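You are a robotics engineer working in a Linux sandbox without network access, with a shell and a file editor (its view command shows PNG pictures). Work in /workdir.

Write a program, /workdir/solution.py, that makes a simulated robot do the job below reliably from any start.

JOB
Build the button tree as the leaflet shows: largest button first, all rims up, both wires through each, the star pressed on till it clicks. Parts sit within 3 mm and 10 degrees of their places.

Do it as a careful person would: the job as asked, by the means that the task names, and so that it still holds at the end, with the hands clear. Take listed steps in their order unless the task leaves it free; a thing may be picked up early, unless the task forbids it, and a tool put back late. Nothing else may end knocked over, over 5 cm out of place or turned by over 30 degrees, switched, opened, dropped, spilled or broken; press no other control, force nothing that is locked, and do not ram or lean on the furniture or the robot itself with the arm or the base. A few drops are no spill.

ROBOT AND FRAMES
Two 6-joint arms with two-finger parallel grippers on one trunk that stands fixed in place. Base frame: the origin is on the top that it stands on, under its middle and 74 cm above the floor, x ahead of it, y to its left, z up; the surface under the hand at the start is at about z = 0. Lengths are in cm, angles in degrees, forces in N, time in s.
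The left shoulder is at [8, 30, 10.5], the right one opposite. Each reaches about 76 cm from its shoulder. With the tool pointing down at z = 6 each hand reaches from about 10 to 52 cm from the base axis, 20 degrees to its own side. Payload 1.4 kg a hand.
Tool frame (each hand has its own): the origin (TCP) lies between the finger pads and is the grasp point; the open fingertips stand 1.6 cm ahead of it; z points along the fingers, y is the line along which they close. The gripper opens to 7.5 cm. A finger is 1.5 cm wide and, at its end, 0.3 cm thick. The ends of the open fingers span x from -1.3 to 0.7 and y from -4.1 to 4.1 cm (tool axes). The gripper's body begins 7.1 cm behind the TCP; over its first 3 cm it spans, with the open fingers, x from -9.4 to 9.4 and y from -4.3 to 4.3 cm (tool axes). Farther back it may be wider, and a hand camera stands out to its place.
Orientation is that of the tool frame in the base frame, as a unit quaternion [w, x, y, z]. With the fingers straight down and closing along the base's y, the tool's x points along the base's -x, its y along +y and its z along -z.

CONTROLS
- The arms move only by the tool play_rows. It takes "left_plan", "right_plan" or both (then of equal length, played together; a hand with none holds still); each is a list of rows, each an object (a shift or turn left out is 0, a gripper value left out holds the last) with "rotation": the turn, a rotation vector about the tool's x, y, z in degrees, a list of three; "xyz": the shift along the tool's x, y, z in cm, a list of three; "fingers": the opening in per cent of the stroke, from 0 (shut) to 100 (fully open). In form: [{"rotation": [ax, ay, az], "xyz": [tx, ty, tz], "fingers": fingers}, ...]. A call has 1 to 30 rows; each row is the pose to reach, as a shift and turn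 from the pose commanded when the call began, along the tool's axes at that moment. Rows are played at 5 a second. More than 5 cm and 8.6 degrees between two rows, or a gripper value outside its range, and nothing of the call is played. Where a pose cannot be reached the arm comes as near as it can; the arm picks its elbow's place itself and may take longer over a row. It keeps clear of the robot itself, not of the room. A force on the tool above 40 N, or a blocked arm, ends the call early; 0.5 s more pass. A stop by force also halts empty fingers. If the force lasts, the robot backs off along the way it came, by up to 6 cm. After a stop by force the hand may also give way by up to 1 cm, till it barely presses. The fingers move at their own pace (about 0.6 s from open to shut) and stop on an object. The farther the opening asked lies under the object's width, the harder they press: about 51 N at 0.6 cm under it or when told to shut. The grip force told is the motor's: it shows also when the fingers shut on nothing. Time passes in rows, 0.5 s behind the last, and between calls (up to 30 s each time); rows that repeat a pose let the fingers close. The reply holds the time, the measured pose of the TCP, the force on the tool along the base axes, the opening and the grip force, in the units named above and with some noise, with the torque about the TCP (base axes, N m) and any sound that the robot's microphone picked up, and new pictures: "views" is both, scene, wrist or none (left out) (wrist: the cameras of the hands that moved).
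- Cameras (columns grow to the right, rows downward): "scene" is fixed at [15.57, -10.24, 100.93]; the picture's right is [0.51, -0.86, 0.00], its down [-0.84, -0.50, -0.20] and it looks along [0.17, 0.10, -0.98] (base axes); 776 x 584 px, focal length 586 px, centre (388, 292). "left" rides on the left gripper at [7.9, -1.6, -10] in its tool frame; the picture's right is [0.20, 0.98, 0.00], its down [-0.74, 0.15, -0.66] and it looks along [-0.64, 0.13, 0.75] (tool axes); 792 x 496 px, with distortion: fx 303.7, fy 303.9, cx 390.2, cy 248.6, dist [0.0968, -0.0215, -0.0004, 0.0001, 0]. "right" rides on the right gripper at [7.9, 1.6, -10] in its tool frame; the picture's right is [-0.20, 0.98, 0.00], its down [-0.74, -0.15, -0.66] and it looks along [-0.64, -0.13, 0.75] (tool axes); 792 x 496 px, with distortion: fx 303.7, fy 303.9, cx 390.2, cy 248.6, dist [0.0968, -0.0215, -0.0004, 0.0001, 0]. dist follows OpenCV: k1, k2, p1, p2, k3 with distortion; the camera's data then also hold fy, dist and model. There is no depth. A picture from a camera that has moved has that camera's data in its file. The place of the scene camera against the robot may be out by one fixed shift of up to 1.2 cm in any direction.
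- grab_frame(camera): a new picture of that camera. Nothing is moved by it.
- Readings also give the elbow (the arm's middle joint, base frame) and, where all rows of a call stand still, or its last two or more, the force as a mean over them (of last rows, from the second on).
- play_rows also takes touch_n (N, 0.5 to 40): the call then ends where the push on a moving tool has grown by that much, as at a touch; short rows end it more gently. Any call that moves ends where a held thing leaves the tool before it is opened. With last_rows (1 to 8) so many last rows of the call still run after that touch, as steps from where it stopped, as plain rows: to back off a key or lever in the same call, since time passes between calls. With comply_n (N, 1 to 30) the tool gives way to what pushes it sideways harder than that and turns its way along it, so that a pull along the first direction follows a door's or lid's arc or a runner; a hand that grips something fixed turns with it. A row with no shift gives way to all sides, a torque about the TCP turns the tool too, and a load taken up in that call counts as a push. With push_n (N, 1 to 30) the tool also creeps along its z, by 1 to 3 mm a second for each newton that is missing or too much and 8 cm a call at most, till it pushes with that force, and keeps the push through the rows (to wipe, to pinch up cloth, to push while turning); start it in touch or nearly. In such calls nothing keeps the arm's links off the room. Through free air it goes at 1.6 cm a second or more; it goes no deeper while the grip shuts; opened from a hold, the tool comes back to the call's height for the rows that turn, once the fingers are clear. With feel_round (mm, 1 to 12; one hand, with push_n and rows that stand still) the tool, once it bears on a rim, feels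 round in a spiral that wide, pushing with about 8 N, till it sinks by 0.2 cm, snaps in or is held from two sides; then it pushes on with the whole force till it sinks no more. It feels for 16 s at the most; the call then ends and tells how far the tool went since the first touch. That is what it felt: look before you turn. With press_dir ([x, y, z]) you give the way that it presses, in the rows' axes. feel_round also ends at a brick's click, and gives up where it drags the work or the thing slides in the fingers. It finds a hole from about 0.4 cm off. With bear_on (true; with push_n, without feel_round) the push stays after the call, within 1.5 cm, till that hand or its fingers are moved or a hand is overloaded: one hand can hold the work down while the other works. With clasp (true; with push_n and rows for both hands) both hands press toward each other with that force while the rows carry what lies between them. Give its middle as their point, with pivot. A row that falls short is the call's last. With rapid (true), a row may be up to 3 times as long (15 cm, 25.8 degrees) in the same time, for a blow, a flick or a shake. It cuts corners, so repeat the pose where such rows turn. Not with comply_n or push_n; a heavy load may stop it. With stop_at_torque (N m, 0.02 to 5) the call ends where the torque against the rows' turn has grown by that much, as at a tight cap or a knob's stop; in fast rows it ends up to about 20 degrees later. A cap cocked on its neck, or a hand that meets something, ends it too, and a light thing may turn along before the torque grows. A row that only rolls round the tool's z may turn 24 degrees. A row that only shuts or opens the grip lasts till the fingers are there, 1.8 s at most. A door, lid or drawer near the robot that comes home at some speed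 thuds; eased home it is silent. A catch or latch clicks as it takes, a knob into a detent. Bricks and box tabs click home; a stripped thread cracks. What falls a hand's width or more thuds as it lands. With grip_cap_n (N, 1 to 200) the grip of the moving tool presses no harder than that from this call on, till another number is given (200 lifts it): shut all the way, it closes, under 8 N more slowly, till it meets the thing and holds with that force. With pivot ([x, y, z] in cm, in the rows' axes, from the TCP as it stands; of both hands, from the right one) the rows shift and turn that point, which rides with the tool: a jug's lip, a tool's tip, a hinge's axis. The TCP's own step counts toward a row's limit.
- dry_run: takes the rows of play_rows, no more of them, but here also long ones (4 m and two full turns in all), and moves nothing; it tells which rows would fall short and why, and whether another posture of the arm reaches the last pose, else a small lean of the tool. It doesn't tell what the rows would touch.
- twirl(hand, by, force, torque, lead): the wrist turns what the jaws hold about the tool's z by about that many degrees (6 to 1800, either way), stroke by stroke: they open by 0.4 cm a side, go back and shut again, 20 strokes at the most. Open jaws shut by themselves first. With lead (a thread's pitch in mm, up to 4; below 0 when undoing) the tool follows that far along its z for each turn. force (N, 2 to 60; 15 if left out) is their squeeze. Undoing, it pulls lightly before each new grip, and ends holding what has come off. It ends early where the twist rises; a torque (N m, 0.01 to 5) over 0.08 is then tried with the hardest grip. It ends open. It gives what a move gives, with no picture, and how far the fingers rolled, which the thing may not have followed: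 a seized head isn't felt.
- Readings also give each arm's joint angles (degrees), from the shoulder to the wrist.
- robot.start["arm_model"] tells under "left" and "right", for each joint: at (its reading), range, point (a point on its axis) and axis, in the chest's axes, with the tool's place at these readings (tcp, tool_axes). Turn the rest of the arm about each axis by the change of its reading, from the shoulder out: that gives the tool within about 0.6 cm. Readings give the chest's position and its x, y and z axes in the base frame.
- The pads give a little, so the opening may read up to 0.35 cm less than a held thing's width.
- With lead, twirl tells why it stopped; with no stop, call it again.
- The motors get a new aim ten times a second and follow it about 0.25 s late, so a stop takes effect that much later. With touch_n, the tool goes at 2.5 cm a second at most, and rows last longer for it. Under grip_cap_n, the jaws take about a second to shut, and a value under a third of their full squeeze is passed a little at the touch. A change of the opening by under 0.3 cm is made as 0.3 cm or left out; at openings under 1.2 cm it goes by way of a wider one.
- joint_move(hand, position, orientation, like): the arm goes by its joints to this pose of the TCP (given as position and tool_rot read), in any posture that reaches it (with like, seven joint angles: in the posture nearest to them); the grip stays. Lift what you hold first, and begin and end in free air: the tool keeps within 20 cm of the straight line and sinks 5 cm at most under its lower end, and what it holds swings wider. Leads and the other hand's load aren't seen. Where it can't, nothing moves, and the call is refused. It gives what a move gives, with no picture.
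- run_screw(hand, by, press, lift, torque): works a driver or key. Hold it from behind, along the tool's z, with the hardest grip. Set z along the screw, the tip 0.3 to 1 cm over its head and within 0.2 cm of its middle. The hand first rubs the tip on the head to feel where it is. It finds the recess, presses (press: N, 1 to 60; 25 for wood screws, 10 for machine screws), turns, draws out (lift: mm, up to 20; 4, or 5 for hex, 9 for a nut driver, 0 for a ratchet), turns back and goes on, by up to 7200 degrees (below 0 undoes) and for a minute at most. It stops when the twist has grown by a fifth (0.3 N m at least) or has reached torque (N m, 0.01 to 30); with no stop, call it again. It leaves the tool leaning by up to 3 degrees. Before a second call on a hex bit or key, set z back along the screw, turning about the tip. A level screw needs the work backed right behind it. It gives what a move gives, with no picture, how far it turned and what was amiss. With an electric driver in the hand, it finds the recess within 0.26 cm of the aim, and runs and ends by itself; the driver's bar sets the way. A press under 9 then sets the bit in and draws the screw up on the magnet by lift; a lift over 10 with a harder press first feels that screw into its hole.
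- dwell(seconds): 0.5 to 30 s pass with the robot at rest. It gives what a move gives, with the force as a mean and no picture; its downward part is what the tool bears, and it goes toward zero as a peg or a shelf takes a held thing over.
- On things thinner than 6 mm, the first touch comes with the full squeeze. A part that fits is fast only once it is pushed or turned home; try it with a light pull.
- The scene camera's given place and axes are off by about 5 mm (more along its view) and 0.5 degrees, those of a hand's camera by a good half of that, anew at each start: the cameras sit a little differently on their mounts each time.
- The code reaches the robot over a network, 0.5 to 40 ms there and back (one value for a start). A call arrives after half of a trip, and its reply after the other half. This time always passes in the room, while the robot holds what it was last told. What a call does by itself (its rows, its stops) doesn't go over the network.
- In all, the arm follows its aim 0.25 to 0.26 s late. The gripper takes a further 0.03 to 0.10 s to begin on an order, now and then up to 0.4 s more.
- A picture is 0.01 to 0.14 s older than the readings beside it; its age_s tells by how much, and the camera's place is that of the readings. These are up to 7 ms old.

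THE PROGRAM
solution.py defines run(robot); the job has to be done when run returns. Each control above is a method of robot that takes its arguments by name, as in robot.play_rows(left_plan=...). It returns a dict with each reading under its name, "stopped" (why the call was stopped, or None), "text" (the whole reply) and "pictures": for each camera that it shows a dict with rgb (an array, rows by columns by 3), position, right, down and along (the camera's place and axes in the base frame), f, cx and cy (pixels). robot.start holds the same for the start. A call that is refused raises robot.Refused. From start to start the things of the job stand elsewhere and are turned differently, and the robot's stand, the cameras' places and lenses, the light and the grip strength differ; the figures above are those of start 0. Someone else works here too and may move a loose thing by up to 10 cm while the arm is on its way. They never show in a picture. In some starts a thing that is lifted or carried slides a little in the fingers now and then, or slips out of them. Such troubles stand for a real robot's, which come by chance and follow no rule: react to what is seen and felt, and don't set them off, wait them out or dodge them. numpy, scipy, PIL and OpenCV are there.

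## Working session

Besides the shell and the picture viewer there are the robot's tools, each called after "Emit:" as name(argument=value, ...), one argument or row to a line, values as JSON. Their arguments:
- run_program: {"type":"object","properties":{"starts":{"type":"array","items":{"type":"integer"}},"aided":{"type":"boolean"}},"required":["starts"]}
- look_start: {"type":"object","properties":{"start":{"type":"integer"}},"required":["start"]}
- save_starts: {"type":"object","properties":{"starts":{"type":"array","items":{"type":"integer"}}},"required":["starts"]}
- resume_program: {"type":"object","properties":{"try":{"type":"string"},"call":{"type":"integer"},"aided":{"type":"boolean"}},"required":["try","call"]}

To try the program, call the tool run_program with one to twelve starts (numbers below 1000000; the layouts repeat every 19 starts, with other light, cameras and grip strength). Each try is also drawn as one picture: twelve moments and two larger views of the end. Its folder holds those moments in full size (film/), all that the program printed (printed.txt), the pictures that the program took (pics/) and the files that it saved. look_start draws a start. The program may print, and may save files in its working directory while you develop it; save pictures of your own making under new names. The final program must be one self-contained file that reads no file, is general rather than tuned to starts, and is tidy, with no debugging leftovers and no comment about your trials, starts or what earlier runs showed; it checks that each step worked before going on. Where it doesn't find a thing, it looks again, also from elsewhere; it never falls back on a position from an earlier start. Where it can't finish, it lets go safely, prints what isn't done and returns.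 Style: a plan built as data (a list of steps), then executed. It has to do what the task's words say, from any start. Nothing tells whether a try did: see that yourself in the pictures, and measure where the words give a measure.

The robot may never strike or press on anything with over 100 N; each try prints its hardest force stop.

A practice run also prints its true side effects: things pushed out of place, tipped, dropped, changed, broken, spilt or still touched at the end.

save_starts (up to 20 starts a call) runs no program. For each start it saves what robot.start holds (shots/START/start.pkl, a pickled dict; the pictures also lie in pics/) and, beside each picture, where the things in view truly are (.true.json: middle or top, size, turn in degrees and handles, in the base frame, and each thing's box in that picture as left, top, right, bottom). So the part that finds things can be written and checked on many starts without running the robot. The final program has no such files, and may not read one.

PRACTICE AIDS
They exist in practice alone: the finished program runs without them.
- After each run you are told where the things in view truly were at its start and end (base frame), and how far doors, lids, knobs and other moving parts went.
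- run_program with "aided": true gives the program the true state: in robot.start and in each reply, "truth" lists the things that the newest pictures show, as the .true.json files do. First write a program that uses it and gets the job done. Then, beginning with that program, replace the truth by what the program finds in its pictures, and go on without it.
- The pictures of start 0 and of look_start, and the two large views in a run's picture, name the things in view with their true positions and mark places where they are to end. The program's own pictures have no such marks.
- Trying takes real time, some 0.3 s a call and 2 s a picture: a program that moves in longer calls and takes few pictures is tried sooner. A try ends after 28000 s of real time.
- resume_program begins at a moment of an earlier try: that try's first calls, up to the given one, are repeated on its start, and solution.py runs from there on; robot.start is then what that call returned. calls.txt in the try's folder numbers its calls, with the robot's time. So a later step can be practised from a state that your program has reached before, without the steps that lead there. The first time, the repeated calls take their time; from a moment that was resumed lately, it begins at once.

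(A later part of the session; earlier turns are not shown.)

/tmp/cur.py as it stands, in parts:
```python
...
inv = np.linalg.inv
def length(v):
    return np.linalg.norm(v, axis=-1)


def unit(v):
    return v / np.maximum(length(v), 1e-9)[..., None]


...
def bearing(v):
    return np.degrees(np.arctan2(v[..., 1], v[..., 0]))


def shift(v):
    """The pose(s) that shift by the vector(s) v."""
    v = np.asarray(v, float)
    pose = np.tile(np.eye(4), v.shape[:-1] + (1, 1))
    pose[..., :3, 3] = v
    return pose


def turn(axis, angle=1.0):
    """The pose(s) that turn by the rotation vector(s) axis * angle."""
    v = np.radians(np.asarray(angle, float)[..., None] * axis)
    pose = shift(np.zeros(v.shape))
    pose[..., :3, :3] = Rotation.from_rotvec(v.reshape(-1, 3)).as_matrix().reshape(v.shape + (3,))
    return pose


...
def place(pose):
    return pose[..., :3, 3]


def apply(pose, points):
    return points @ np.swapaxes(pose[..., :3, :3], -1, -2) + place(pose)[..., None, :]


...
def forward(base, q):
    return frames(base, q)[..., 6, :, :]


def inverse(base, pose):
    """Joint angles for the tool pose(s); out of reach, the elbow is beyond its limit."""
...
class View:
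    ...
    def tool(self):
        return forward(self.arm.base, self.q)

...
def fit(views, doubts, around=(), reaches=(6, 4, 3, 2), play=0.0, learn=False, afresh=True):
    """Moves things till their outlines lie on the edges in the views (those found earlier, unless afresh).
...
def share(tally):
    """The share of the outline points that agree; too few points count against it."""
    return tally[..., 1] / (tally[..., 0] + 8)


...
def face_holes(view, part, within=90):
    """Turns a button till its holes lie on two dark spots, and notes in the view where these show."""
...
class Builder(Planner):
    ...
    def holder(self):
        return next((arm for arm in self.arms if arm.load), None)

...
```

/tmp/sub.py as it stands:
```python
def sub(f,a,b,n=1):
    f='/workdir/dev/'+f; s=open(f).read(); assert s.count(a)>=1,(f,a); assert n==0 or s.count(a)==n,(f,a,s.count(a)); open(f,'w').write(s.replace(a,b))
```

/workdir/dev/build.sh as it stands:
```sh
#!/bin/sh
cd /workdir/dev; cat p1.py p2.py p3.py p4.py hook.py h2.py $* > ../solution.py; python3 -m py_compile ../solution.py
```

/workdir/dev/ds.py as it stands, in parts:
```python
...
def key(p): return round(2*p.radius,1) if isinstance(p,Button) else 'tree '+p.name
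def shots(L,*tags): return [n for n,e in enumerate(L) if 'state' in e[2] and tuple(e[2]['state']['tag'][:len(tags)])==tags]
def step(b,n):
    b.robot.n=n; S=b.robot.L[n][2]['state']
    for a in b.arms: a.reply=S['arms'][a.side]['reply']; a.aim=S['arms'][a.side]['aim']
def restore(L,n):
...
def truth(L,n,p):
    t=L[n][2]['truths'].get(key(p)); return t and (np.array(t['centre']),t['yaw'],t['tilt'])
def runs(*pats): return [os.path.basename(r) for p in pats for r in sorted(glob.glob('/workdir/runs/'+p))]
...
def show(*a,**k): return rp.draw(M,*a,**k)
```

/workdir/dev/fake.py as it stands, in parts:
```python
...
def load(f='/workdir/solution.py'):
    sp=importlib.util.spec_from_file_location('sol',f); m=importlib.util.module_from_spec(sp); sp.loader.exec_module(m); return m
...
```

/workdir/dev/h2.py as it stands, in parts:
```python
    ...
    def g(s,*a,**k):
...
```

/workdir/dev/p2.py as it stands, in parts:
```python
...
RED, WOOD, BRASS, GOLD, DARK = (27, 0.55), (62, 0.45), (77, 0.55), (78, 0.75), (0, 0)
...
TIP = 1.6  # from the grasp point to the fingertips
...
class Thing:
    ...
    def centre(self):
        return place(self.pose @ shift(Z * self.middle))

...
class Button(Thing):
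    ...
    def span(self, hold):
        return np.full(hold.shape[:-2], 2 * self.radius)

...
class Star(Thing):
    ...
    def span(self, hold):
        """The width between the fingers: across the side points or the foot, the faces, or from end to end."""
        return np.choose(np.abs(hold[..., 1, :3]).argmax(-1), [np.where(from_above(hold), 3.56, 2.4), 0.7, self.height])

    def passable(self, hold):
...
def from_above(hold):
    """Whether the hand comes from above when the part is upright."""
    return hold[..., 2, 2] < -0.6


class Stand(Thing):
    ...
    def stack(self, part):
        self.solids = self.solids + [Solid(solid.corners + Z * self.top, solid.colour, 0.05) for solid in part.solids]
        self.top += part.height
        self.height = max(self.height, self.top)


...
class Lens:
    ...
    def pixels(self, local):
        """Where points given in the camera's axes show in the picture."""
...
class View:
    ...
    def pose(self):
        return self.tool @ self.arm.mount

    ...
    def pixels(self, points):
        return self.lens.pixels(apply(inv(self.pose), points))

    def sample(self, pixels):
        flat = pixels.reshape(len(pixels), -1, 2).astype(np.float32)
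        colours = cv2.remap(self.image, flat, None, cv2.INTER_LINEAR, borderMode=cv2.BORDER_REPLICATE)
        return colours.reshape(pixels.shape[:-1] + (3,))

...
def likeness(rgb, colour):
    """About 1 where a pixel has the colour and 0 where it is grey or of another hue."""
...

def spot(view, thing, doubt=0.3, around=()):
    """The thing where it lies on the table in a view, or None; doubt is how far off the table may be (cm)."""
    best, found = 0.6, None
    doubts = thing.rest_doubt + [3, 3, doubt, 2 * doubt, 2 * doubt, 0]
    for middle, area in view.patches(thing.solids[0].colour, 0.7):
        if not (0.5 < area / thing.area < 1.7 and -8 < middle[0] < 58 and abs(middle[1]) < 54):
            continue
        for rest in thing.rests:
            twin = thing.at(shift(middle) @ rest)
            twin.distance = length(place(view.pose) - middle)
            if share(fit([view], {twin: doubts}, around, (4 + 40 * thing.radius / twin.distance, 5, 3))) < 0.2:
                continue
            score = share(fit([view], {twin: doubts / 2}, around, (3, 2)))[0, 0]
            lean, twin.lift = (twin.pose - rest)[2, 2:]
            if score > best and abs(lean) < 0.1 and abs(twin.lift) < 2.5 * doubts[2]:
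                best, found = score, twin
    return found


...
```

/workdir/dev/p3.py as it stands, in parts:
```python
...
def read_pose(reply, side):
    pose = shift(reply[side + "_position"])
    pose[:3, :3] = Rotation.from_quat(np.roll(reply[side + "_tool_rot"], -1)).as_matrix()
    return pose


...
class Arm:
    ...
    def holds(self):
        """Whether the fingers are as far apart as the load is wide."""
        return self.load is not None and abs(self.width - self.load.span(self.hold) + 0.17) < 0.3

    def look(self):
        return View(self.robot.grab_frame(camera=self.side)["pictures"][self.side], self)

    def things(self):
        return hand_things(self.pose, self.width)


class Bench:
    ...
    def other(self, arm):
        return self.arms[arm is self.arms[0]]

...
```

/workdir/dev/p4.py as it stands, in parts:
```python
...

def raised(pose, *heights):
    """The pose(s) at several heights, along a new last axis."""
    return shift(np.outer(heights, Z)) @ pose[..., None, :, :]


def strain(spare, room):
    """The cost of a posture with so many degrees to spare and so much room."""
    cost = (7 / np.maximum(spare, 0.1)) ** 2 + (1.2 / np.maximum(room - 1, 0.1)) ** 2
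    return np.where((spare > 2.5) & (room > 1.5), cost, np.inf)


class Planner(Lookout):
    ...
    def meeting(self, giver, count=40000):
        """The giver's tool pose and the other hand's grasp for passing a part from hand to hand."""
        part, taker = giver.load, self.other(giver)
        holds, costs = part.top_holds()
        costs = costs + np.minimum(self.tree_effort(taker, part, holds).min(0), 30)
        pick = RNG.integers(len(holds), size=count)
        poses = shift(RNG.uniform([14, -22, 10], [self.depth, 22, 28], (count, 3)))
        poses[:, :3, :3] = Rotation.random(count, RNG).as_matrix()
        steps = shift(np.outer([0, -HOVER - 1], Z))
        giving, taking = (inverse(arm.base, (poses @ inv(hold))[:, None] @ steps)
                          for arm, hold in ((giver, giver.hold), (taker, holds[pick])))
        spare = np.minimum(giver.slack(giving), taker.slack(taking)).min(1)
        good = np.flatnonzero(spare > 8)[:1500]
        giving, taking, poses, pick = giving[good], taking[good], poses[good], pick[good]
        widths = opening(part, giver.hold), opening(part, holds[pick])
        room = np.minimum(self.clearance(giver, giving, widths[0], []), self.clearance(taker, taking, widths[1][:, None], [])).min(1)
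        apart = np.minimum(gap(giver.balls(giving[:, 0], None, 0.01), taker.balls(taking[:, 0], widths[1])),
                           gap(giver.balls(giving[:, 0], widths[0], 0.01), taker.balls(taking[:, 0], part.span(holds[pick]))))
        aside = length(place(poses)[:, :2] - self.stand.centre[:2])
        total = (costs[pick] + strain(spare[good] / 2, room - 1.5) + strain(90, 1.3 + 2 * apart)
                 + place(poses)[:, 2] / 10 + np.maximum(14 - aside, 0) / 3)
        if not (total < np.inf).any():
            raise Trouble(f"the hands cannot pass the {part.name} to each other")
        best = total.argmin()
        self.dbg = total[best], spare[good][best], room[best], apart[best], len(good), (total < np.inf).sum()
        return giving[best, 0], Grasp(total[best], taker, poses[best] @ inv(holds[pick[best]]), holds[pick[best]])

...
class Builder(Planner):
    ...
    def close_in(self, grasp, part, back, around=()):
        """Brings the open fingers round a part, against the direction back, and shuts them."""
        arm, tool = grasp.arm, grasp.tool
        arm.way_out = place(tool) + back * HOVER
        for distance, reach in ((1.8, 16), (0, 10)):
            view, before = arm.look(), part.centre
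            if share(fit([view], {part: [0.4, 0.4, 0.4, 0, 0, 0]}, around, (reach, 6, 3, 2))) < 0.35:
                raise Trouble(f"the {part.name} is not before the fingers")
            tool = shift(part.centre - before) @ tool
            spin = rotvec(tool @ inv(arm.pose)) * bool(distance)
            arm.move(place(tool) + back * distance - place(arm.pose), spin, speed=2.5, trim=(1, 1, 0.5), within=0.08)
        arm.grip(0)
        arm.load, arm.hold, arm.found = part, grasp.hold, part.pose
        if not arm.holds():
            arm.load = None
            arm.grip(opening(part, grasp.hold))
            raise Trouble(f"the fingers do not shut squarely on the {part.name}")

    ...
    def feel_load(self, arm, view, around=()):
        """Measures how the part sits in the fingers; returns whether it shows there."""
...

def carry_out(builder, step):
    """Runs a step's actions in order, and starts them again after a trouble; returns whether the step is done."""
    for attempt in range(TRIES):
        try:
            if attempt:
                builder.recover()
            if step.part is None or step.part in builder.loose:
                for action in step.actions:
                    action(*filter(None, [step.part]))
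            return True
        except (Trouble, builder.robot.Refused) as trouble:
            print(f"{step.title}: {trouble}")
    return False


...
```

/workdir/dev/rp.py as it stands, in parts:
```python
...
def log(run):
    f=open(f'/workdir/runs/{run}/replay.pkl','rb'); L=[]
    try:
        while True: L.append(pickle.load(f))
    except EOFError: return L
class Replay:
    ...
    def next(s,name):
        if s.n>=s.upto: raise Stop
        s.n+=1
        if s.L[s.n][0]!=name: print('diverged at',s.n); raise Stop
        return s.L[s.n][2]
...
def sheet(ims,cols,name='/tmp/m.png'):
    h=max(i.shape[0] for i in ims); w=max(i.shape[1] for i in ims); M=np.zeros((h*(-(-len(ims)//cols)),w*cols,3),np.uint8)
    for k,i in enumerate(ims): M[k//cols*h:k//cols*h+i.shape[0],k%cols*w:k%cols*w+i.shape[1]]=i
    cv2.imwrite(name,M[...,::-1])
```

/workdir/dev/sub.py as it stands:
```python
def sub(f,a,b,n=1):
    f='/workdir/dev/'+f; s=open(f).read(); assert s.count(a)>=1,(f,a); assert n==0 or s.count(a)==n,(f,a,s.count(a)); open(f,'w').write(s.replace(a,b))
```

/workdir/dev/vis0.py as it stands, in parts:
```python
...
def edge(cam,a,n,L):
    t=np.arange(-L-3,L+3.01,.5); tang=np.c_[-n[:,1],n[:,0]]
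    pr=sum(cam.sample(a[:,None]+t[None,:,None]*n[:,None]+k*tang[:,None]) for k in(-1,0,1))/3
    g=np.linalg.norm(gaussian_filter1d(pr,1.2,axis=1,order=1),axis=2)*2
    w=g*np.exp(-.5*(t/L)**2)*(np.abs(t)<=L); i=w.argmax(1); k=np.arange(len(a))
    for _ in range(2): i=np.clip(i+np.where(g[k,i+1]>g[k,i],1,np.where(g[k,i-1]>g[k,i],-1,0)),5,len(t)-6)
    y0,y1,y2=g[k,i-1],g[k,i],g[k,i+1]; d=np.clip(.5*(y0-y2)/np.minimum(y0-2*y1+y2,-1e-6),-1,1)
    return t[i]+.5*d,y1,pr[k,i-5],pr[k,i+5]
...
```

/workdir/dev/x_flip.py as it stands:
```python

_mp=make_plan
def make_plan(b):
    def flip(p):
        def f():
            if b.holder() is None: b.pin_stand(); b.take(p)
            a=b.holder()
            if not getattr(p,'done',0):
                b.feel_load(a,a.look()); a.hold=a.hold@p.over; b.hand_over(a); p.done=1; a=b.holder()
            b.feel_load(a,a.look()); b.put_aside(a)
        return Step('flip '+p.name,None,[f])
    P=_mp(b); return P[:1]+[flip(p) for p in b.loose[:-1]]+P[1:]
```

```bash
cd /workdir/dev; export OMP_NUM_THREADS=1; cat > /tmp/q.py <<'E'
import sys; sys.path.insert(0,'/workdir/dev')
from ds import *
ims=[]
for run in runs('017_*'):
    L=log(run); ns=shots(L,'close_in','hand_over')
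    for n in ns[1::2]:
        b=restore(L,n); g=b.holder(); t=b.other(g); p=g.load
        m=next((m for m in range(n,n+9) if L[m][0]=='play_rows' and list(L[m][1].values())[0][0].get('fingers')==0),None)
        if m is None: continue
        o=L[m][2]; step(b,n); v=t.look(); p0=p.centre; fit([v],{p:[.4,.4,.4,0,0,0]},g.things(),(10,6,3,2)); T=forward(t.base,inverse(t.told_base,read_pose(L[m-1][2],t.side))+t.offsets)
        H=inv(T)@p.pose
        print(run[4:],n,p.name[:3],'w %.2f'%(o[t.side+'_width']-2*p.radius),'giver %.2f'%(o[g.side+'_width']-2*p.radius),'c',place(H@shift(Z*.4)),'n',H[:3,2],'gy',(inv(T)@g.pose)[:3,1],'F',o[t.side+'_wrist_force'])
        if abs(o[t.side+'_width']-2*p.radius+.17)>.3 and len(ims)<6: ims.append(show(v,[p],g.things(),size=450,box=[250,120,550,380]))
sheet(ims,3)
E
python3 /tmp/q.py | cut -c1-170; grep -n -A9 "not before the fingers" ../runs/017_start8/say.txt | grep -v "take TR\|fetch TR"| tail -n 12 | cut -c1-230
```

```text
start10 46 5.8 w -0.14 giver -0.16 c [0.22 0.01 1.38] n [-0.41  0.02 -0.91] gy [ 0.59 -0.76 -0.28] F [-2.1, 0.9, 1.1]
start10 89 5.3 w -0.13 giver -0.17 c [0.22 0.07 1.41] n [-0.55  0.02 -0.83] gy [-0.57 -0.74  0.36] F [0.6, -0.9, 0.6]
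start10 130 4.8 w 0.69 giver -0.16 c [ 0.2  -0.05  1.38] n [-0.56  0.02 -0.83] gy [-0.18 -0.98  0.11] F [1.8, -0.5, 0.4]
start10 147 4.8 w -0.16 giver -0.15 c [0.22 0.06 1.45] n [-0.71  0.01 -0.7 ] gy [ 0.6  -0.53 -0.61] F [-1.8, -0.3, 0.1]
start10 183 4.3 w 0.45 giver -0.19 c [0.34 0.22 1.38] n [-0.62  0.02 -0.78] gy [ 0.13  0.99 -0.06] F [-0.9, 0.4, -0.7]
start10 201 4.3 w -0.11 giver -0.17 c [0.16 0.04 1.51] n [-0.48  0.   -0.88] gy [-0.51 -0.83  0.23] F [-0.4, -2.2, 1.0]
start10 244 3.8 w 0.65 giver -0.19 c [0.29 0.04 1.43] n [-0.57  0.01 -0.82] gy [-0.15 -0.99  0.08] F [-1.1, -2.0, -1.1]
start10 259 3.8 w 0.53 giver -0.19 c [ 0.14 -0.08  1.45] n [-0.32  0.01 -0.95] gy [ 0.02 -1.   -0.  ] F [-1.6, -1.0, -0.7]
start2 49 5.8 w -0.18 giver -0.18 c [0.22 0.11 1.5 ] n [-0.64 -0.02 -0.77] gy [-0.38 -0.87  0.33] F [-1.2, 2.5, 2.0]
start2 98 5.3 w 0.48 giver -0.21 c [0.21 0.11 1.48] n [-0.64  0.01 -0.77] gy [ 0.22 -0.95 -0.2 ] F [2.2, 0.6, 1.6]
start2 119 5.3 w 0.36 giver -0.17 c [ 0.23 -0.17  1.41] n [-0.7   0.02 -0.72] gy [-0.19  0.95  0.26] F [-1.3, -0.6, 0.1]
start2 139 5.3 w -0.13 giver -0.17 c [0.33 0.05 1.4 ] n [-0.69  0.02 -0.72] gy [-0.71 -0.17  0.68] F [1.2, -2.7, 1.3]
start2 179 4.8 w 0.63 giver -0.16 c [0.24 0.04 1.37] n [-0.49  0.   -0.87] gy [-0.08 -0.99  0.13] F [0.1, 0.1, -1.4]
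start2 197 4.8 w -0.16 giver -0.13 c [0.2  0.06 1.43] n [-0.55 -0.   -0.83] gy [-0.49 -0.8   0.35] F [-3.9, -3.2, -0.5]
start2 242 4.3 w -0.16 giver -0.16 c [0.23 0.01 1.48] n [-0.69  0.01 -0.72] gy [-0.71  0.04  0.7 ] F [0.7, -0.6, 0.7]
start2 278 3.8 w -0.15 giver -0.15 c [ 0.14 -0.01  1.47] n [-0.64  0.   -0.77] gy [-0.67 -0.51  0.54] F [0.4, 0.8, -0.6]
start2 320 3.2 w 0.79 giver -0.16 c [0.23 0.1  1.37] n [-0.34 -0.02 -0.94] gy [-0.26 -0.96  0.11] F [0.5, -0.6, 1.4]
start2 338 3.2 w 0.22 giver -0.16 c [0.17 0.05 1.44] n [-0.41 -0.01 -0.91] gy [-0.42 -0.89  0.2 ] F [0.0, 1.7, 1.8]
start2 354 3.2 w -0.16 giver -0.12 c [0.26 0.06 1.39] n [-0.64 -0.01 -0.77] gy [-0.46 -0.8   0.38] F [-1.7, 0.8, 0.3]
start2 397 2.6 w 0.25 giver -0.13 c [0.25 0.01 1.42] n [-0.49  0.   -0.87] gy [-0.58 -0.74  0.34] F [-1.3, -0.3, -1.0]
start2 413 2.6 w 0.74 giver -0.13 c [0.3  0.3  1.38] n [-0.56  0.   -0.83] gy [-0.32 -0.92  0.22] F [-0.2, -0.1, -0.9]
start2 431 2.6 w 0.36 giver -0.13 c [ 0.29 -0.    1.46] n [-0.69  0.01 -0.73] gy [-0.42 -0.83  0.37] F [0.0, -0.7, -2.0]
start4 42 5.8 w -0.16 giver -0.14 c [0.21 0.06 1.44] n [-0.64 -0.01 -0.77] gy [ 0.75  0.09 -0.65] F [-0.9, 0.9, 0.6]
start4 77 5.3 w -0.14 giver -0.16 c [0.11 0.03 1.39] n [-0.27 -0.   -0.96] gy [ 0.48  0.87 -0.13] F [0.8, -1.1, 0.4]
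start4 122 4.8 w -0.12 giver -0.17 c [ 0.19 -0.16  1.52] n [-0.56  0.01 -0.83] gy [-0.7  -0.53  0.48] F [0.3, -0.1, 1.8]
start4 161 4.3 w 0.50 giver -0.17 c [ 0.18 -0.07  1.42] n [-0.62  0.01 -0.78] gy [-0.3  -0.93  0.23] F [1.0, -0.1, 0.8]
start4 178 4.3 w -0.12 giver -0.15 c [0.27 0.02 1.42] n [-0.62  0.01 -0.78] gy [-0.62 -0.62  0.48] F [-1.6, -1.5, 0.9]
start4 226 3.8 w -0.15 giver -0.15 c [0.12 0.08 1.33] n [-0.25  0.   -0.97] gy [ 0.82 -0.53 -0.22] F [0.1, -0.2, -0.3]
start4 265 3.2 w 0.71 giver -0.18 c [ 0.1  -0.07  1.34] n [-0.18  0.01 -0.98] gy [-0.23  0.97  0.05] F [0.5, -0.1, 1.1]
start4 283 3.2 w -0.13 giver -0.15 c [0.32 0.01 1.44] n [-0.69  0.   -0.72] gy [-0.72  0.01  0.69] F [-1.0, -2.6, -0.2]
start4 320 2.6 w 0.54 giver -0.13 c [ 0.18 -0.06  1.45] n [-0.63  0.01 -0.78] gy [-0.43 -0.84  0.33] F [-0.3, -0.4, -1.7]
start4 338 2.6 w 0.64 giver -0.13 c [0.23 0.05 1.47] n [-0.57  0.   -0.82] gy [-0.28 -0.94  0.2 ] F [-0.8, 0.4, -0.1]
start4 357 2.6 w 0.71 giver -0.13 c [0.14 0.07 1.39] n [-0.33  0.01 -0.95] gy [ 0.19 -0.98 -0.07] F [-2.1, -1.6, 0.9]
start8 55 5.8 w -0.14 giver -0.17 c [0.17 0.09 1.31] n [-0.18 -0.01 -0.98] gy [-0.84 -0.53  0.15] F [-1.2, 3.9, -0.2]
start8 99 5.3 w -0.15 giver -0.15 c [0.08 0.26 1.43] n [-0.41 -0.02 -0.91] gy [-0.8  -0.46  0.38] F [-1.1, 0.2, 1.1]
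start8 190 4.8 w -0.15 giver -0.15 c [0.15 0.05 1.44] n [-0.56 -0.01 -0.83] gy [ 0.73 -0.49 -0.48] F [1.2, -0.3, 0.5]
start8 225 4.3 w -0.16 giver -0.16 c [ 0.27 -0.02  1.48] n [-0.69 -0.   -0.73] gy [ 0.72 -0.14 -0.68] F [-3.0, 1.1, 1.3]
start8 260 3.8 w -0.16 giver -0.13 c [0.18 0.06 1.39] n [-0.25 -0.01 -0.97] gy [-0.94 -0.22  0.26] F [-1.4, 0.4, 0.0]
start8 296 3.2 w -0.15 giver -0.15 c [0.21 0.02 1.49] n [-0.69 -0.01 -0.72] gy [ 0.67 -0.4  -0.62] F [-2.5, -0.2, -0.4]
start8 333 2.6 w -0.14 giver -0.14 c [0.37 0.   1.21] n [-0.01 -0.01 -1.  ] gy [-0.98 -0.22  0.  ] F [0.8, -1.4, 1.6]
--
230:[1099s #825] close_in TROUBLE the star is not before the fingers
231:[1099s #825] hand_over TROUBLE the star is not before the fingers
233-[1100s #825-826 cpu0.0] recover 
234-[1100s #826-826 cpu0.3] pin_stand stand: e[0.   0.17] z-0.00 yaw e1 n4
235-[1100s #827-827 cpu0.0] feel_load True seen 0.76 hold [-0.53 -0.02  0.72] w 2.3 tilt 80.0 star: e[0.34 0.25] z16.38 yaw e-0 truth (array([39.3, 19.2, 16.9]), 6.0, 81)
236-[1100s #827-827 cpu0.1] meeting [ 3.49 14.47  4.8   1.19 36.   25.  ]
237-[1108s #830-830 cpu0.0] feel_load True seen 0.82 hold [-0.54 -0.01  0.77] w 2.27 tilt 72.4 star: e[ 0.4  -0.01] z16.97 yaw e1 truth (array([25.9,  6.5, 17.5]), -5.0, 74)
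238-[1123s #831-844 cpu0.2] close_in star right cost 3.5 w 0.76 at [25.34  5.15 17.66] tilt 86 q [ 59. -13.  63. -46.  -5.  56.] star: e[0.3  0.03] z17.24 yaw e-0 F [-0.2  0.1  1.5]
239-[1126s #827-846 cpu0.7] hand_over 
240-[1126s #846-846 cpu0.3] pin_stand stand: e[0.   0.17] z-0.00 yaw e2 n4
241-[1126s #847-847 cpu0.0] feel_load True seen 0.88 hold [0.96 0.02 3.4 ] w 0.76 tilt 72.8 star: e[0.42 0.13] z17.28 yaw e1 truth (array([25.9,  6.5, 17.5]), -4.0, 73)
```

View /tmp/m.png

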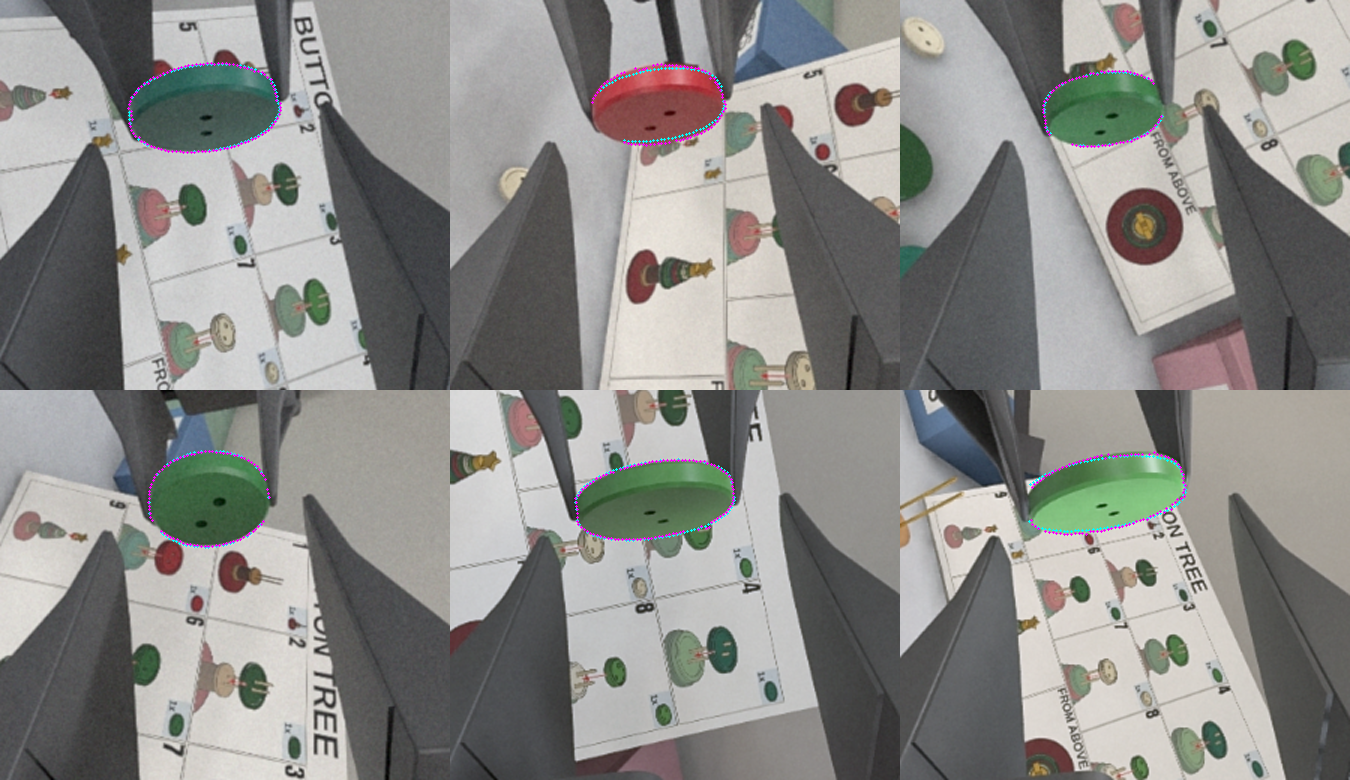

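```bash
cd /workdir/dev; export OMP_NUM_THREADS=1; cat > /tmp/q.py <<'E'
import sys; sys.path.insert(0,'/workdir/dev')
from ds import *
L=log('017_start8'); last=None; ims=[]
for n in range(845,len(L)):
    o=L[n][2]
    if o.get('stopped'): print(n,'stopped',o['right_position'])
    for t in o.get('truth') or []:
        if t['name']=='tree star' and (t['centre'],t['tilt'])!=last: last=(t['centre'],t['tilt']); print(n,last)
        if t['name']=='tree star' and L[n][0]=='grab_frame' and n>852: print('seen in',n,L[n][1],end=';')
n=shots(L,'close_in','hand_over'); n=[m for m in n if 820<m<826]; print(n)
for m in n:
    b=restore(L,m); g=b.holder(); t=b.other(g); v=t.look(); p=g.load; ims.append(show(v,[p],g.things(),size=450,box=[250,100,550,360])); print(share(fit([v],{p:[.4,.4,.4,0,0,0]},g.things(),(16,6,3,2))));  ims.append(show(v,[p],g.things(),size=450,box=[250,100,550,360]))
ims.append(cv2.resize(cv2.imread(sorted(glob.glob('/workdir/runs/017_start8/film/*'))[-1])[...,::-1],(600,450)))
sheet(ims,3)
E
python3 /tmp/q.py | cut -c1-300
```

```text
845 ([25.9, 6.5, 17.5], 73)
849 stopped [38.88, -9.91, 23.69]
849 ([32.7, 6.7, 1.6], 78)
850 ([32.8, 6.6, 1.6], 79)
seen in 854 {'camera': 'right'};seen in 857 {'camera': 'left'};seen in 860 {'camera': 'right'};seen in 863 {'camera': 'left'};seen in 866 {'camera': 'right'};seen in 869 {'camera': 'right'};seen in 872 {'camera': 'left'};seen in 875 {'camera': 'right'};seen in 877 {'camera': 'right'};seen in 879 {'c
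[[0.06]]
```

View /tmp/m.png

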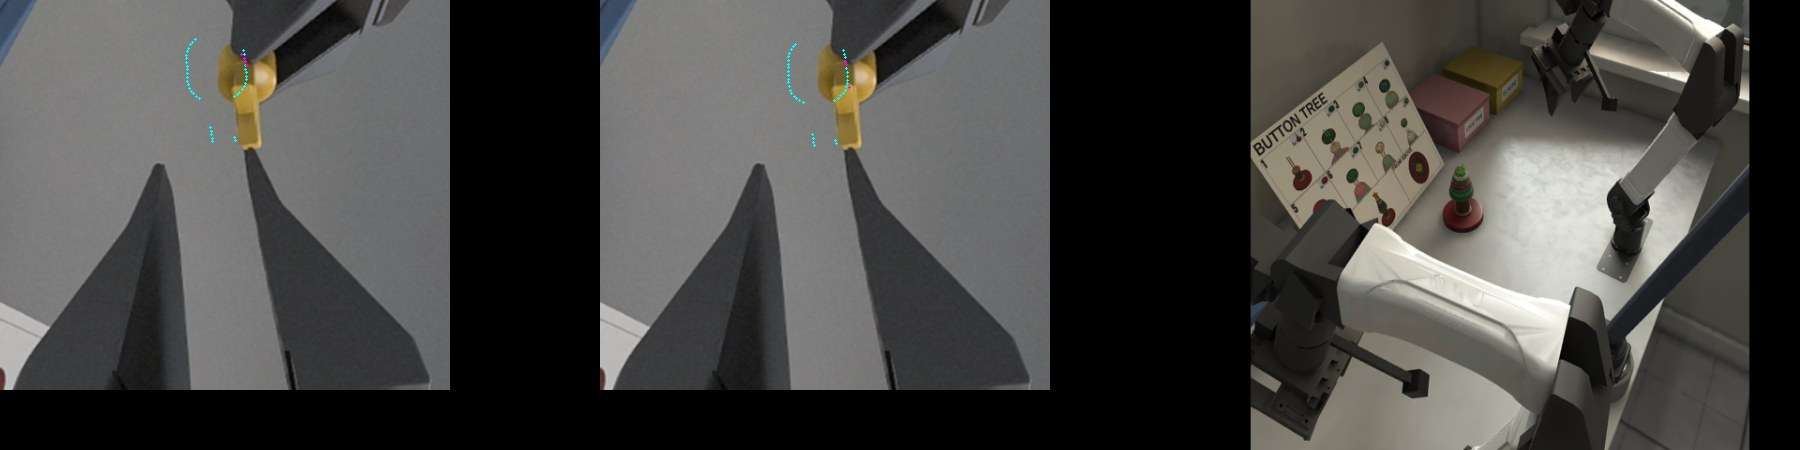

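```bash
cd /workdir/dev; export OMP_NUM_THREADS=1; python3 - <<'E'
from sub import sub
sub('p2.py','''        """The width between the fingers: across the side points or the foot, the faces, or from end to end."""
        return np.choose(np.abs(hold[..., 1, :3]).argmax(-1), [np.where(from_above(hold), 3.56, 2.4), 0.7, self.height])
''','''        """The width between the fingers: across the side points, the faces, from end to end, or across the foot."""
        closing = np.abs(hold[..., 1, :3]).argmax(-1)
        return np.where(from_above(hold) | (closing == 2), np.choose(closing, [3.56, 0.7, self.height]), 2.4)
''')
sub('p4.py','''        aside = length(place(poses)[:, :2] - self.stand.centre[:2])
        total = (costs[pick] + strain(spare[good] / 2, room - 1.5) + strain(90, 1.3 + 2 * apart)
''','''        between = length(pads(part, holds[pick])[:, :, None] - pads(part, giver.hold)).min((1, 2))
        aside = length(place(poses)[:, :2] - self.stand.centre[:2])
        total = (costs[pick] + strain(spare[good] / 2, room - 1.5) + strain(90, 1.3 + 2 * apart) + strain(90, between)
''')
sub('p4.py','''def raised(''','''def pads(part, hold):
    """Where the two fingertips touch the part, in its axes."""
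    return apply(inv(hold), part.span(hold)[..., None, None] * np.array([Y, -Y]) / 2 + Z * (TIP - 0.3))


def raised(''')
sub('p4.py','''        for distance, reach in ((1.8, 16), (0, 10)):
            view, before = arm.look(), part.centre
            if share(fit([view], {part: [0.4, 0.4, 0.4, 0, 0, 0]}, around, (reach, 6, 3, 2))) < 0.35:
''','''        for distance, reaches in ((1.8, (36, 16, 6, 3, 2) if around else (16, 6, 3, 2)), (0, (10, 6, 3, 2))):
            view, before = arm.look(), part.centre
            if share(fit([view], {part: [reaches[0] / 30] * 3 + [0] * 3}, around, reaches)) < 0.35:
''')
E
cat > /tmp/q.py <<'E'
import sys; sys.path.insert(0,'/workdir/dev')
from ds import *
D=[]
for run in runs('016_*','017_*','014_*'):
    L=log(run); seen=set()
    for n in shots(L,'fetch')+shots(L,'f')+shots(L,'carry_out')+shots(L,'hand_over')+shots(L,'measure')[::2]:
        try: b=restore(L,n)
        except Exception: continue
        a=b.holder()
        if not a or not isinstance(a.load,Button) or L[n][1]['camera']!=a.side: continue
        p=a.load; t=truth(L,n,p); tag=L[n][2]['state']['tag'][0]
        if (key(p),a.side,tag) in seen or not t: continue
        v=a.look(); near=[b.stand] if tag=='measure' else []
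        if not from_above(a.hold): a.hold=a.hold@p.over
        if not b.feel_load(a,v,near): continue
        seen.add((key(p),a.side,tag)); tilt=np.degrees(np.arccos(p.pose[2,2]))
        if abs(tilt-90)<25: continue
        flipped=(t[2]>90)!=(tilt>90); eye=apply(inv(p.pose),place(v.pose)[None])[0]; F=p.pose@turn(Z,bearing(eye)); eye=apply(inv(F),place(v.pose)[None])[0]
        g=np.arange(-3.2,3.2,.025); P=np.stack(np.meshgrid(g,g,[.78]),-1)[:,:,0]; im=v.sample(v.pixels(apply(F,P)))
        hv=(inv(F)@p.pose@turn(Z,-p.dbg[1]))[:2,:2]@p.dbg[0]
        D.append(dict(run=run,n=n,r=p.radius,flipped=flipped,eye=eye,im=im,hv=hv,dark=p.dbg[2],tag=tag))
pickle.dump(D,open('/tmp/rim.pkl','wb')); print(len(D),sum(d['flipped'] for d in D))
ims=[]
for f in (0,1):
    S=[d for d in D if d['flipped']==f]
    for k in np.random.default_rng(1).permutation(len(S))[:12]:
        d=S[k]; im=np.clip(d['im']/np.percentile(d['im'][100:156,100:156],99)*200,0,255).astype(np.uint8); cv2.putText(im,'%.0f %.2f'%(bearing(d['eye'][[0,2]]),d['hv'][0]),(3,15),0,.5,(255,0,0),1); ims.append(im)
sheet(ims,6)
E
python3 /tmp/q.py
```

```text
120 14
```

View /tmp/m.png

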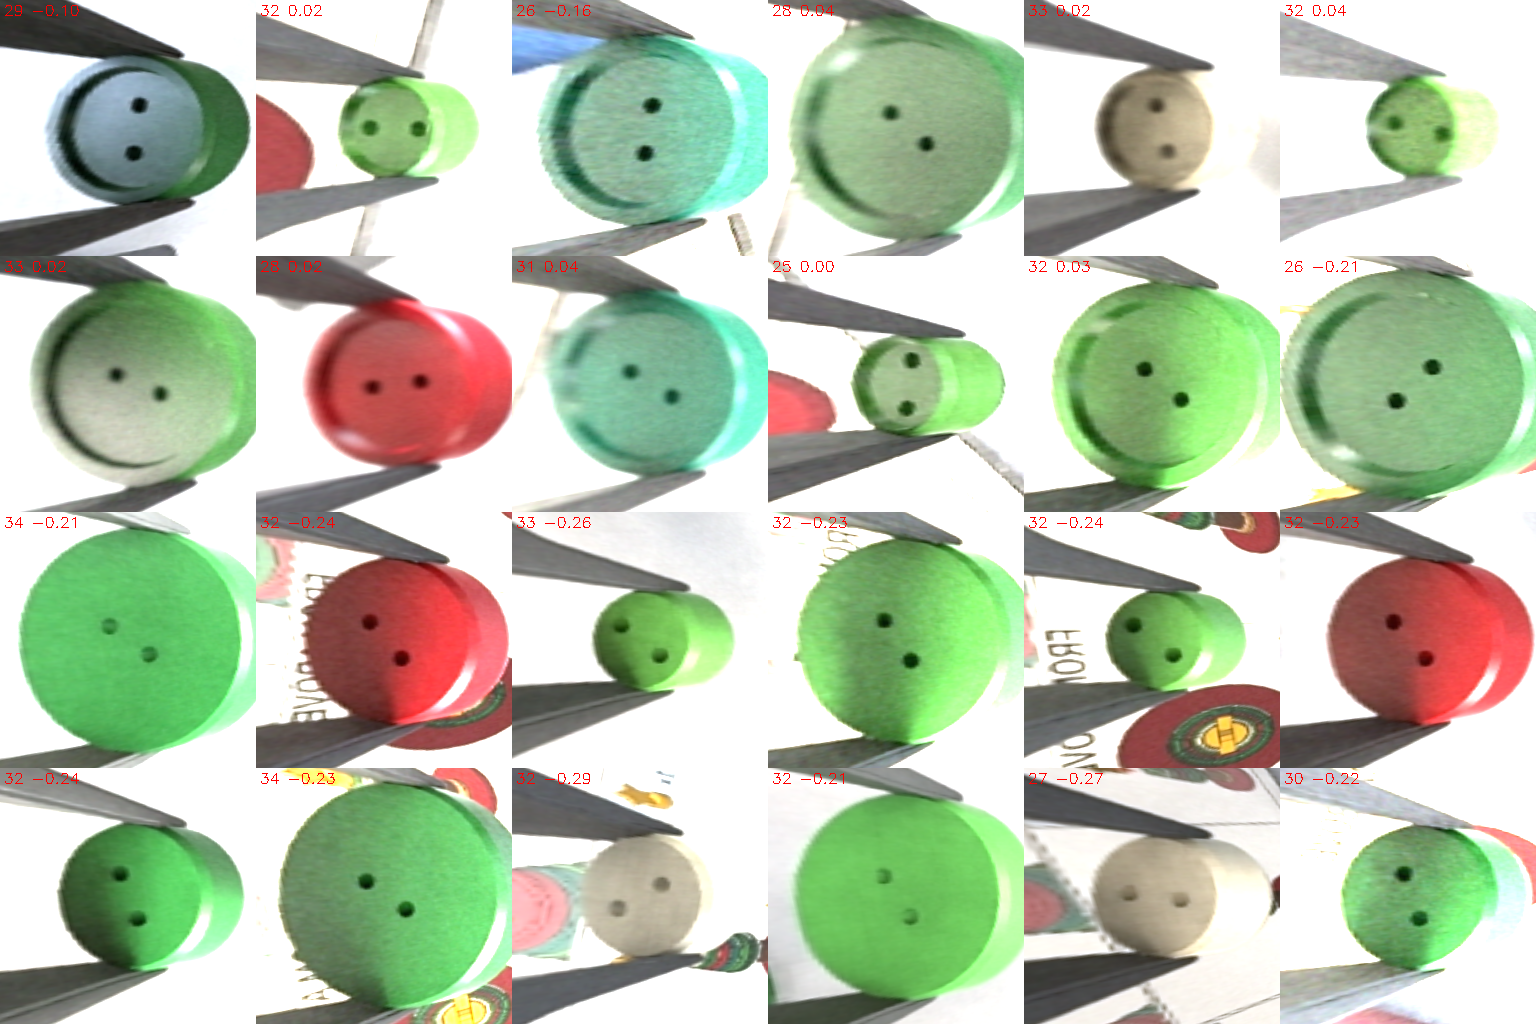

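```bash
cd /workdir/dev; export OMP_NUM_THREADS=1; python3 - <<'E'
from sub import sub
sub('p2.py','''def spot(''','''def rim_relief(view, part):
    """How strongly the inner wall of a rim shows on the far side of the face that is taken for a button's top."""
    far = bearing(-apply(inv(part.pose), place(view.pose)[None])[0])
    radii = np.arange(0.55 * part.radius, part.radius - 0.2, 0.025)
    face = apply(part.pose @ turn(Z, far + np.arange(-60, 60, 2.0)), np.outer(radii, X) + Z * 0.76)
    shade = likeness(view.sample(view.pixels(face)), DARK).reshape(10, -1, len(radii)).mean(1)
    shade = gaussian_filter1d(shade, 1.5, mode="nearest")
    fall, rise = np.maximum.accumulate(shade, 1) - shade, shade - np.minimum.accumulate(shade, 1)
    return np.median(rise.max(1)), np.median(fall.max(1)), np.median(np.ptp(shade, axis=1)), np.median(np.abs(np.diff(shade)).max(1)) * 4


def spot(''')
E
cat > /tmp/q.py <<'E'
import sys; sys.path.insert(0,'/workdir/dev')
from ds import *
def do(run):
    L=log(run); seen=set(); D=[]
    for n in shots(L,'fetch')+shots(L,'f')+shots(L,'carry_out')+shots(L,'hand_over')+shots(L,'measure')[::2]:
        try: b=restore(L,n)
        except Exception: continue
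        a=b.holder()
        if not a or not isinstance(a.load,Button) or L[n][1]['camera']!=a.side: continue
        p=a.load; t=truth(L,n,p); tag=L[n][2]['state']['tag'][0]
        if (key(p),a.side,tag) in seen or not t: continue
        v=a.look(); near=[b.stand] if tag=='measure' else []
        if not from_above(a.hold): a.hold=a.hold@p.over
        if not b.feel_load(a,v,near): continue
        seen.add((key(p),a.side,tag)); tilt=np.degrees(np.arccos(p.pose[2,2])); eye=apply(inv(p.pose),place(v.pose)[None])[0]
        flipped=(t[2]>90)!=(tilt>90) if abs(tilt-90)>8 else None
        if flipped is not None: D.append((run,n,key(p),flipped,np.degrees(np.arcsin(unit(eye)[2])),np.array(rim_relief(v,p))))
    return D
import multiprocessing as mp
D=sum(mp.Pool(2).map(do,runs('016_*','017_*','014_*')),[])
for f in (0,1):
    A=np.array([d[5] for d in D if d[3]==f]); print(f,len(A)); print(np.percentile(A,[0,5,50,95,100],axis=0).round(3)*100)
for d in sorted([d for d in D if not d[3]],key=lambda d:d[5][3])[:6]+sorted([d for d in D if d[3]],key=lambda d:-d[5][3])[:5]: print(*d[:4],round(d[4]),d[5]*100)
E
python3 /tmp/q.py
```

```text
0 116
[[  3.2   1.3  10.9   7.7]
 [ 11.4   4.7  19.2  11.5]
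 [ 36.   34.2  46.4  24.5]
 [123.5  90.9 130.9  65.8]
 [160.7 170.9 170.9  95.2]]
1 25
[[ 0.   0.5  2.9  1.4]
 [ 0.2  0.9  3.5  1.8]
 [ 2.9  4.9  5.8  4.2]
 [ 9.1 22.1 22.1 21. ]
 [ 9.7 44.2 44.2 39.1]]
016_start3 306 3.2 False 30 [ 6.64  6.32 10.92  7.67]
014_start3 342 5.3 False 32 [ 3.17 16.05 16.05  7.78]
016_start11 418 2.6 False 32 [14.76  2.95 14.76  8.5 ]
017_start2 313 3.2 False 23 [12.48 15.91 15.91 10.25]
017_start10 122 4.8 False 28 [18.49 28.92 28.92 10.48]
016_start11 64 5.8 False 25 [25.52 24.94 30.91 11.21]
017_start8 377 5.8 True 34 [ 3.81 44.16 44.16 39.11]
017_start8 640 3.8 True 32 [ 8.34 13.6  13.81 22.71]
017_start8 646 3.8 True 30 [ 2.72 20.96 20.96 13.91]
017_start8 764 2.6 True 32 [ 5.06  6.92 12.01 10.96]
017_start2 203 4.8 True 23 [ 0.85 14.88 14.88 10.82]
```

```bash
cd /workdir/dev; export OMP_NUM_THREADS=1; cat > /tmp/q.py <<'E'
import sys; sys.path.insert(0,'/workdir/dev')
from ds import *
def do(run):
    L=log(run); seen=set(); D=[]
    for n in shots(L,'fetch')+shots(L,'f')+shots(L,'carry_out')+shots(L,'hand_over')+shots(L,'measure')[::2]:
        try: b=restore(L,n)
        except Exception: continue
        a=b.holder()
        if not a or not isinstance(a.load,Button) or L[n][1]['camera']!=a.side: continue
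        p=a.load; t=truth(L,n,p); tag=L[n][2]['state']['tag'][0]
        if (key(p),a.side,tag) in seen or not t: continue
        v=a.look(); near=[b.stand] if tag=='measure' else []
        if not from_above(a.hold): a.hold=a.hold@p.over
        p.pose=v.tool@a.hold
        if share(fit([v],{p:p.held_doubt},near,(20,10,5,3,2)))[0,0]<.35: continue
        seen.add((key(p),a.side,tag)); tilt=np.degrees(np.arccos(p.pose[2,2])); eye=apply(inv(p.pose),place(v.pose)[None])[0]
        flipped=(t[2]>90)!=(tilt>90) if abs(tilt-90)>8 else None
        if flipped is None: continue
        F=p.pose@turn(Z,bearing(eye)); el=np.degrees(np.arcsin(unit(eye)[2])); p0=p.pose; face_holes(v,p); hv=(inv(F)@p0)[:2,:2]@p.dbg[0]
        radii=np.arange(0,3.3,.025); face=apply(F@turn(Z,np.arange(90,270,2.)),np.outer(radii,X)+Z*.76)
        D.append(dict(run=run,n=n,r=p.radius,f=flipped,el=el,h=-hv[0]*np.tan(np.radians(el))+.64,S=likeness(v.sample(v.pixels(face)),DARK)))
    return D
import multiprocessing as mp
D=sum(mp.Pool(2).map(do,runs('016_*','017_*','014_*')),[]); pickle.dump(D,open('/tmp/rim.pkl','wb'))
E
python3 /tmp/q.py; cat > /tmp/q2.py <<'E'
import pickle,numpy as np
from scipy.ndimage import gaussian_filter1d as g
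np.set_printoptions(precision=2,suppress=True,linewidth=190)
D=pickle.load(open('/tmp/rim.pkl','rb')); radii=np.arange(0,3.3,.025)
for r in sorted({d['r'] for d in D}):
    S=np.mean([d['S'][25:65].mean(0) for d in D if d['r']==r and not d['f']],0); R=g(S,2)-g(S,6); m=radii<r-.1; print(r,'wall at',radii[m][R[m].argmax()].round(2),end='; ')
print()
for f in (0,1): print('h',np.percentile([d['h'] for d in D if d['f']==f],[0,2,5,10,50,90,95,100]))
def feat(d,w,pc,s2,lim):
    r=d['r']; S=d['S'][5:85].reshape(10,8,-1).mean(1)[:,radii<r-lim]; R=g(S,1.5,mode='nearest')-g(S,s2,mode='nearest'); m=abs(radii[radii<r-lim]-(.9*r-.27))<w
    return np.percentile(np.ptp(R[:,m],axis=1),pc)
for w in (.1,.2):
  for pc in (50,70):
    for s2 in (4,7):
      for lim in (.15,.25):
        A=[np.array([feat(d,w,pc,s2,lim) for d in D if d['f']==f])*100 for f in (0,1)]
        print(w,pc,s2,lim,np.sort(A[0])[:6],np.sort(A[1])[-4:],np.median(A[0]).round(1),np.median(A[1]).round(1))
E
python3 /tmp/q2.py
```

```text
1.3 wall at 1.03; 1.6 wall at 1.33; 1.9 wall at 1.58; 2.15 wall at 1.9; 2.4 wall at 2.15; 2.65 wall at 1.98; 2.9 wall at 2.65; 
h [0.6  0.61 0.61 0.62 0.63 0.71 0.73 0.79]
h [0.58 0.59 0.6  0.62 0.78 0.8  0.8  0.81]
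0.1 50 4 0.15 [1.2  1.57 1.88 1.98 2.01 2.15] [1.15 1.27 1.68 1.99] 6.8 0.7
0.1 50 4 0.25 [1.11 1.35 1.63 1.8  1.93 1.97] [1.22 1.33 1.4  1.43] 6.9 0.7
0.1 50 7 0.15 [2.29 2.76 3.05 3.15 3.85 4.05] [2.44 2.5  2.61 2.74] 13.0 1.3
0.1 50 7 0.25 [2.37 2.56 2.68 2.74 3.33 3.79] [1.83 1.9  1.9  1.97] 13.2 1.2
0.1 70 4 0.15 [2.23 2.46 2.71 2.85 3.03 3.15] [1.88 1.9  2.77 2.86] 9.5 0.9
0.1 70 4 0.25 [2.09 2.18 2.41 2.45 2.63 2.91] [1.63 1.82 2.25 2.56] 9.3 0.9
0.1 70 7 0.15 [3.46 3.51 4.3  5.34 5.39 5.97] [3.02 3.42 3.74 4.58] 17.6 1.4
0.1 70 7 0.25 [3.57 3.58 4.04 4.19 4.9  5.94] [2.51 2.67 3.09 3.26] 17.8 1.5
0.2 50 4 0.15 [3.23 3.28 3.41 4.29 4.39 4.45] [2.88 4.18 4.28 4.94] 11.0 1.2
0.2 50 4 0.25 [2.49 2.91 3.15 3.9  4.13 4.32] [1.87 1.91 1.95 1.98] 11.0 1.1
0.2 50 7 0.15 [5.21 6.82 7.24 7.9  8.1  8.19] [4.82 6.03 6.77 7.16] 19.5 2.0
0.2 50 7 0.25 [4.59 5.13 6.34 6.71 6.99 8.51] [2.94 3.02 3.32 3.57] 19.4 1.7
0.2 70 4 0.15 [4.04 4.24 4.42 4.9  5.64 5.85] [4.   4.95 5.35 6.95] 13.8 1.5
0.2 70 4 0.25 [4.2  4.33 4.4  4.89 5.66 5.71] [2.28 2.35 3.12 3.34] 13.5 1.3
0.2 70 7 0.15 [ 7.68  8.54 10.04 10.15 10.84 10.87] [ 7.41  7.81  8.09 10.22] 27.1 2.6
0.2 70 7 0.25 [ 7.31  7.48  7.82  9.75 10.34 10.34] [4.27 4.74 6.57 7.95] 25.0 2.3
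```

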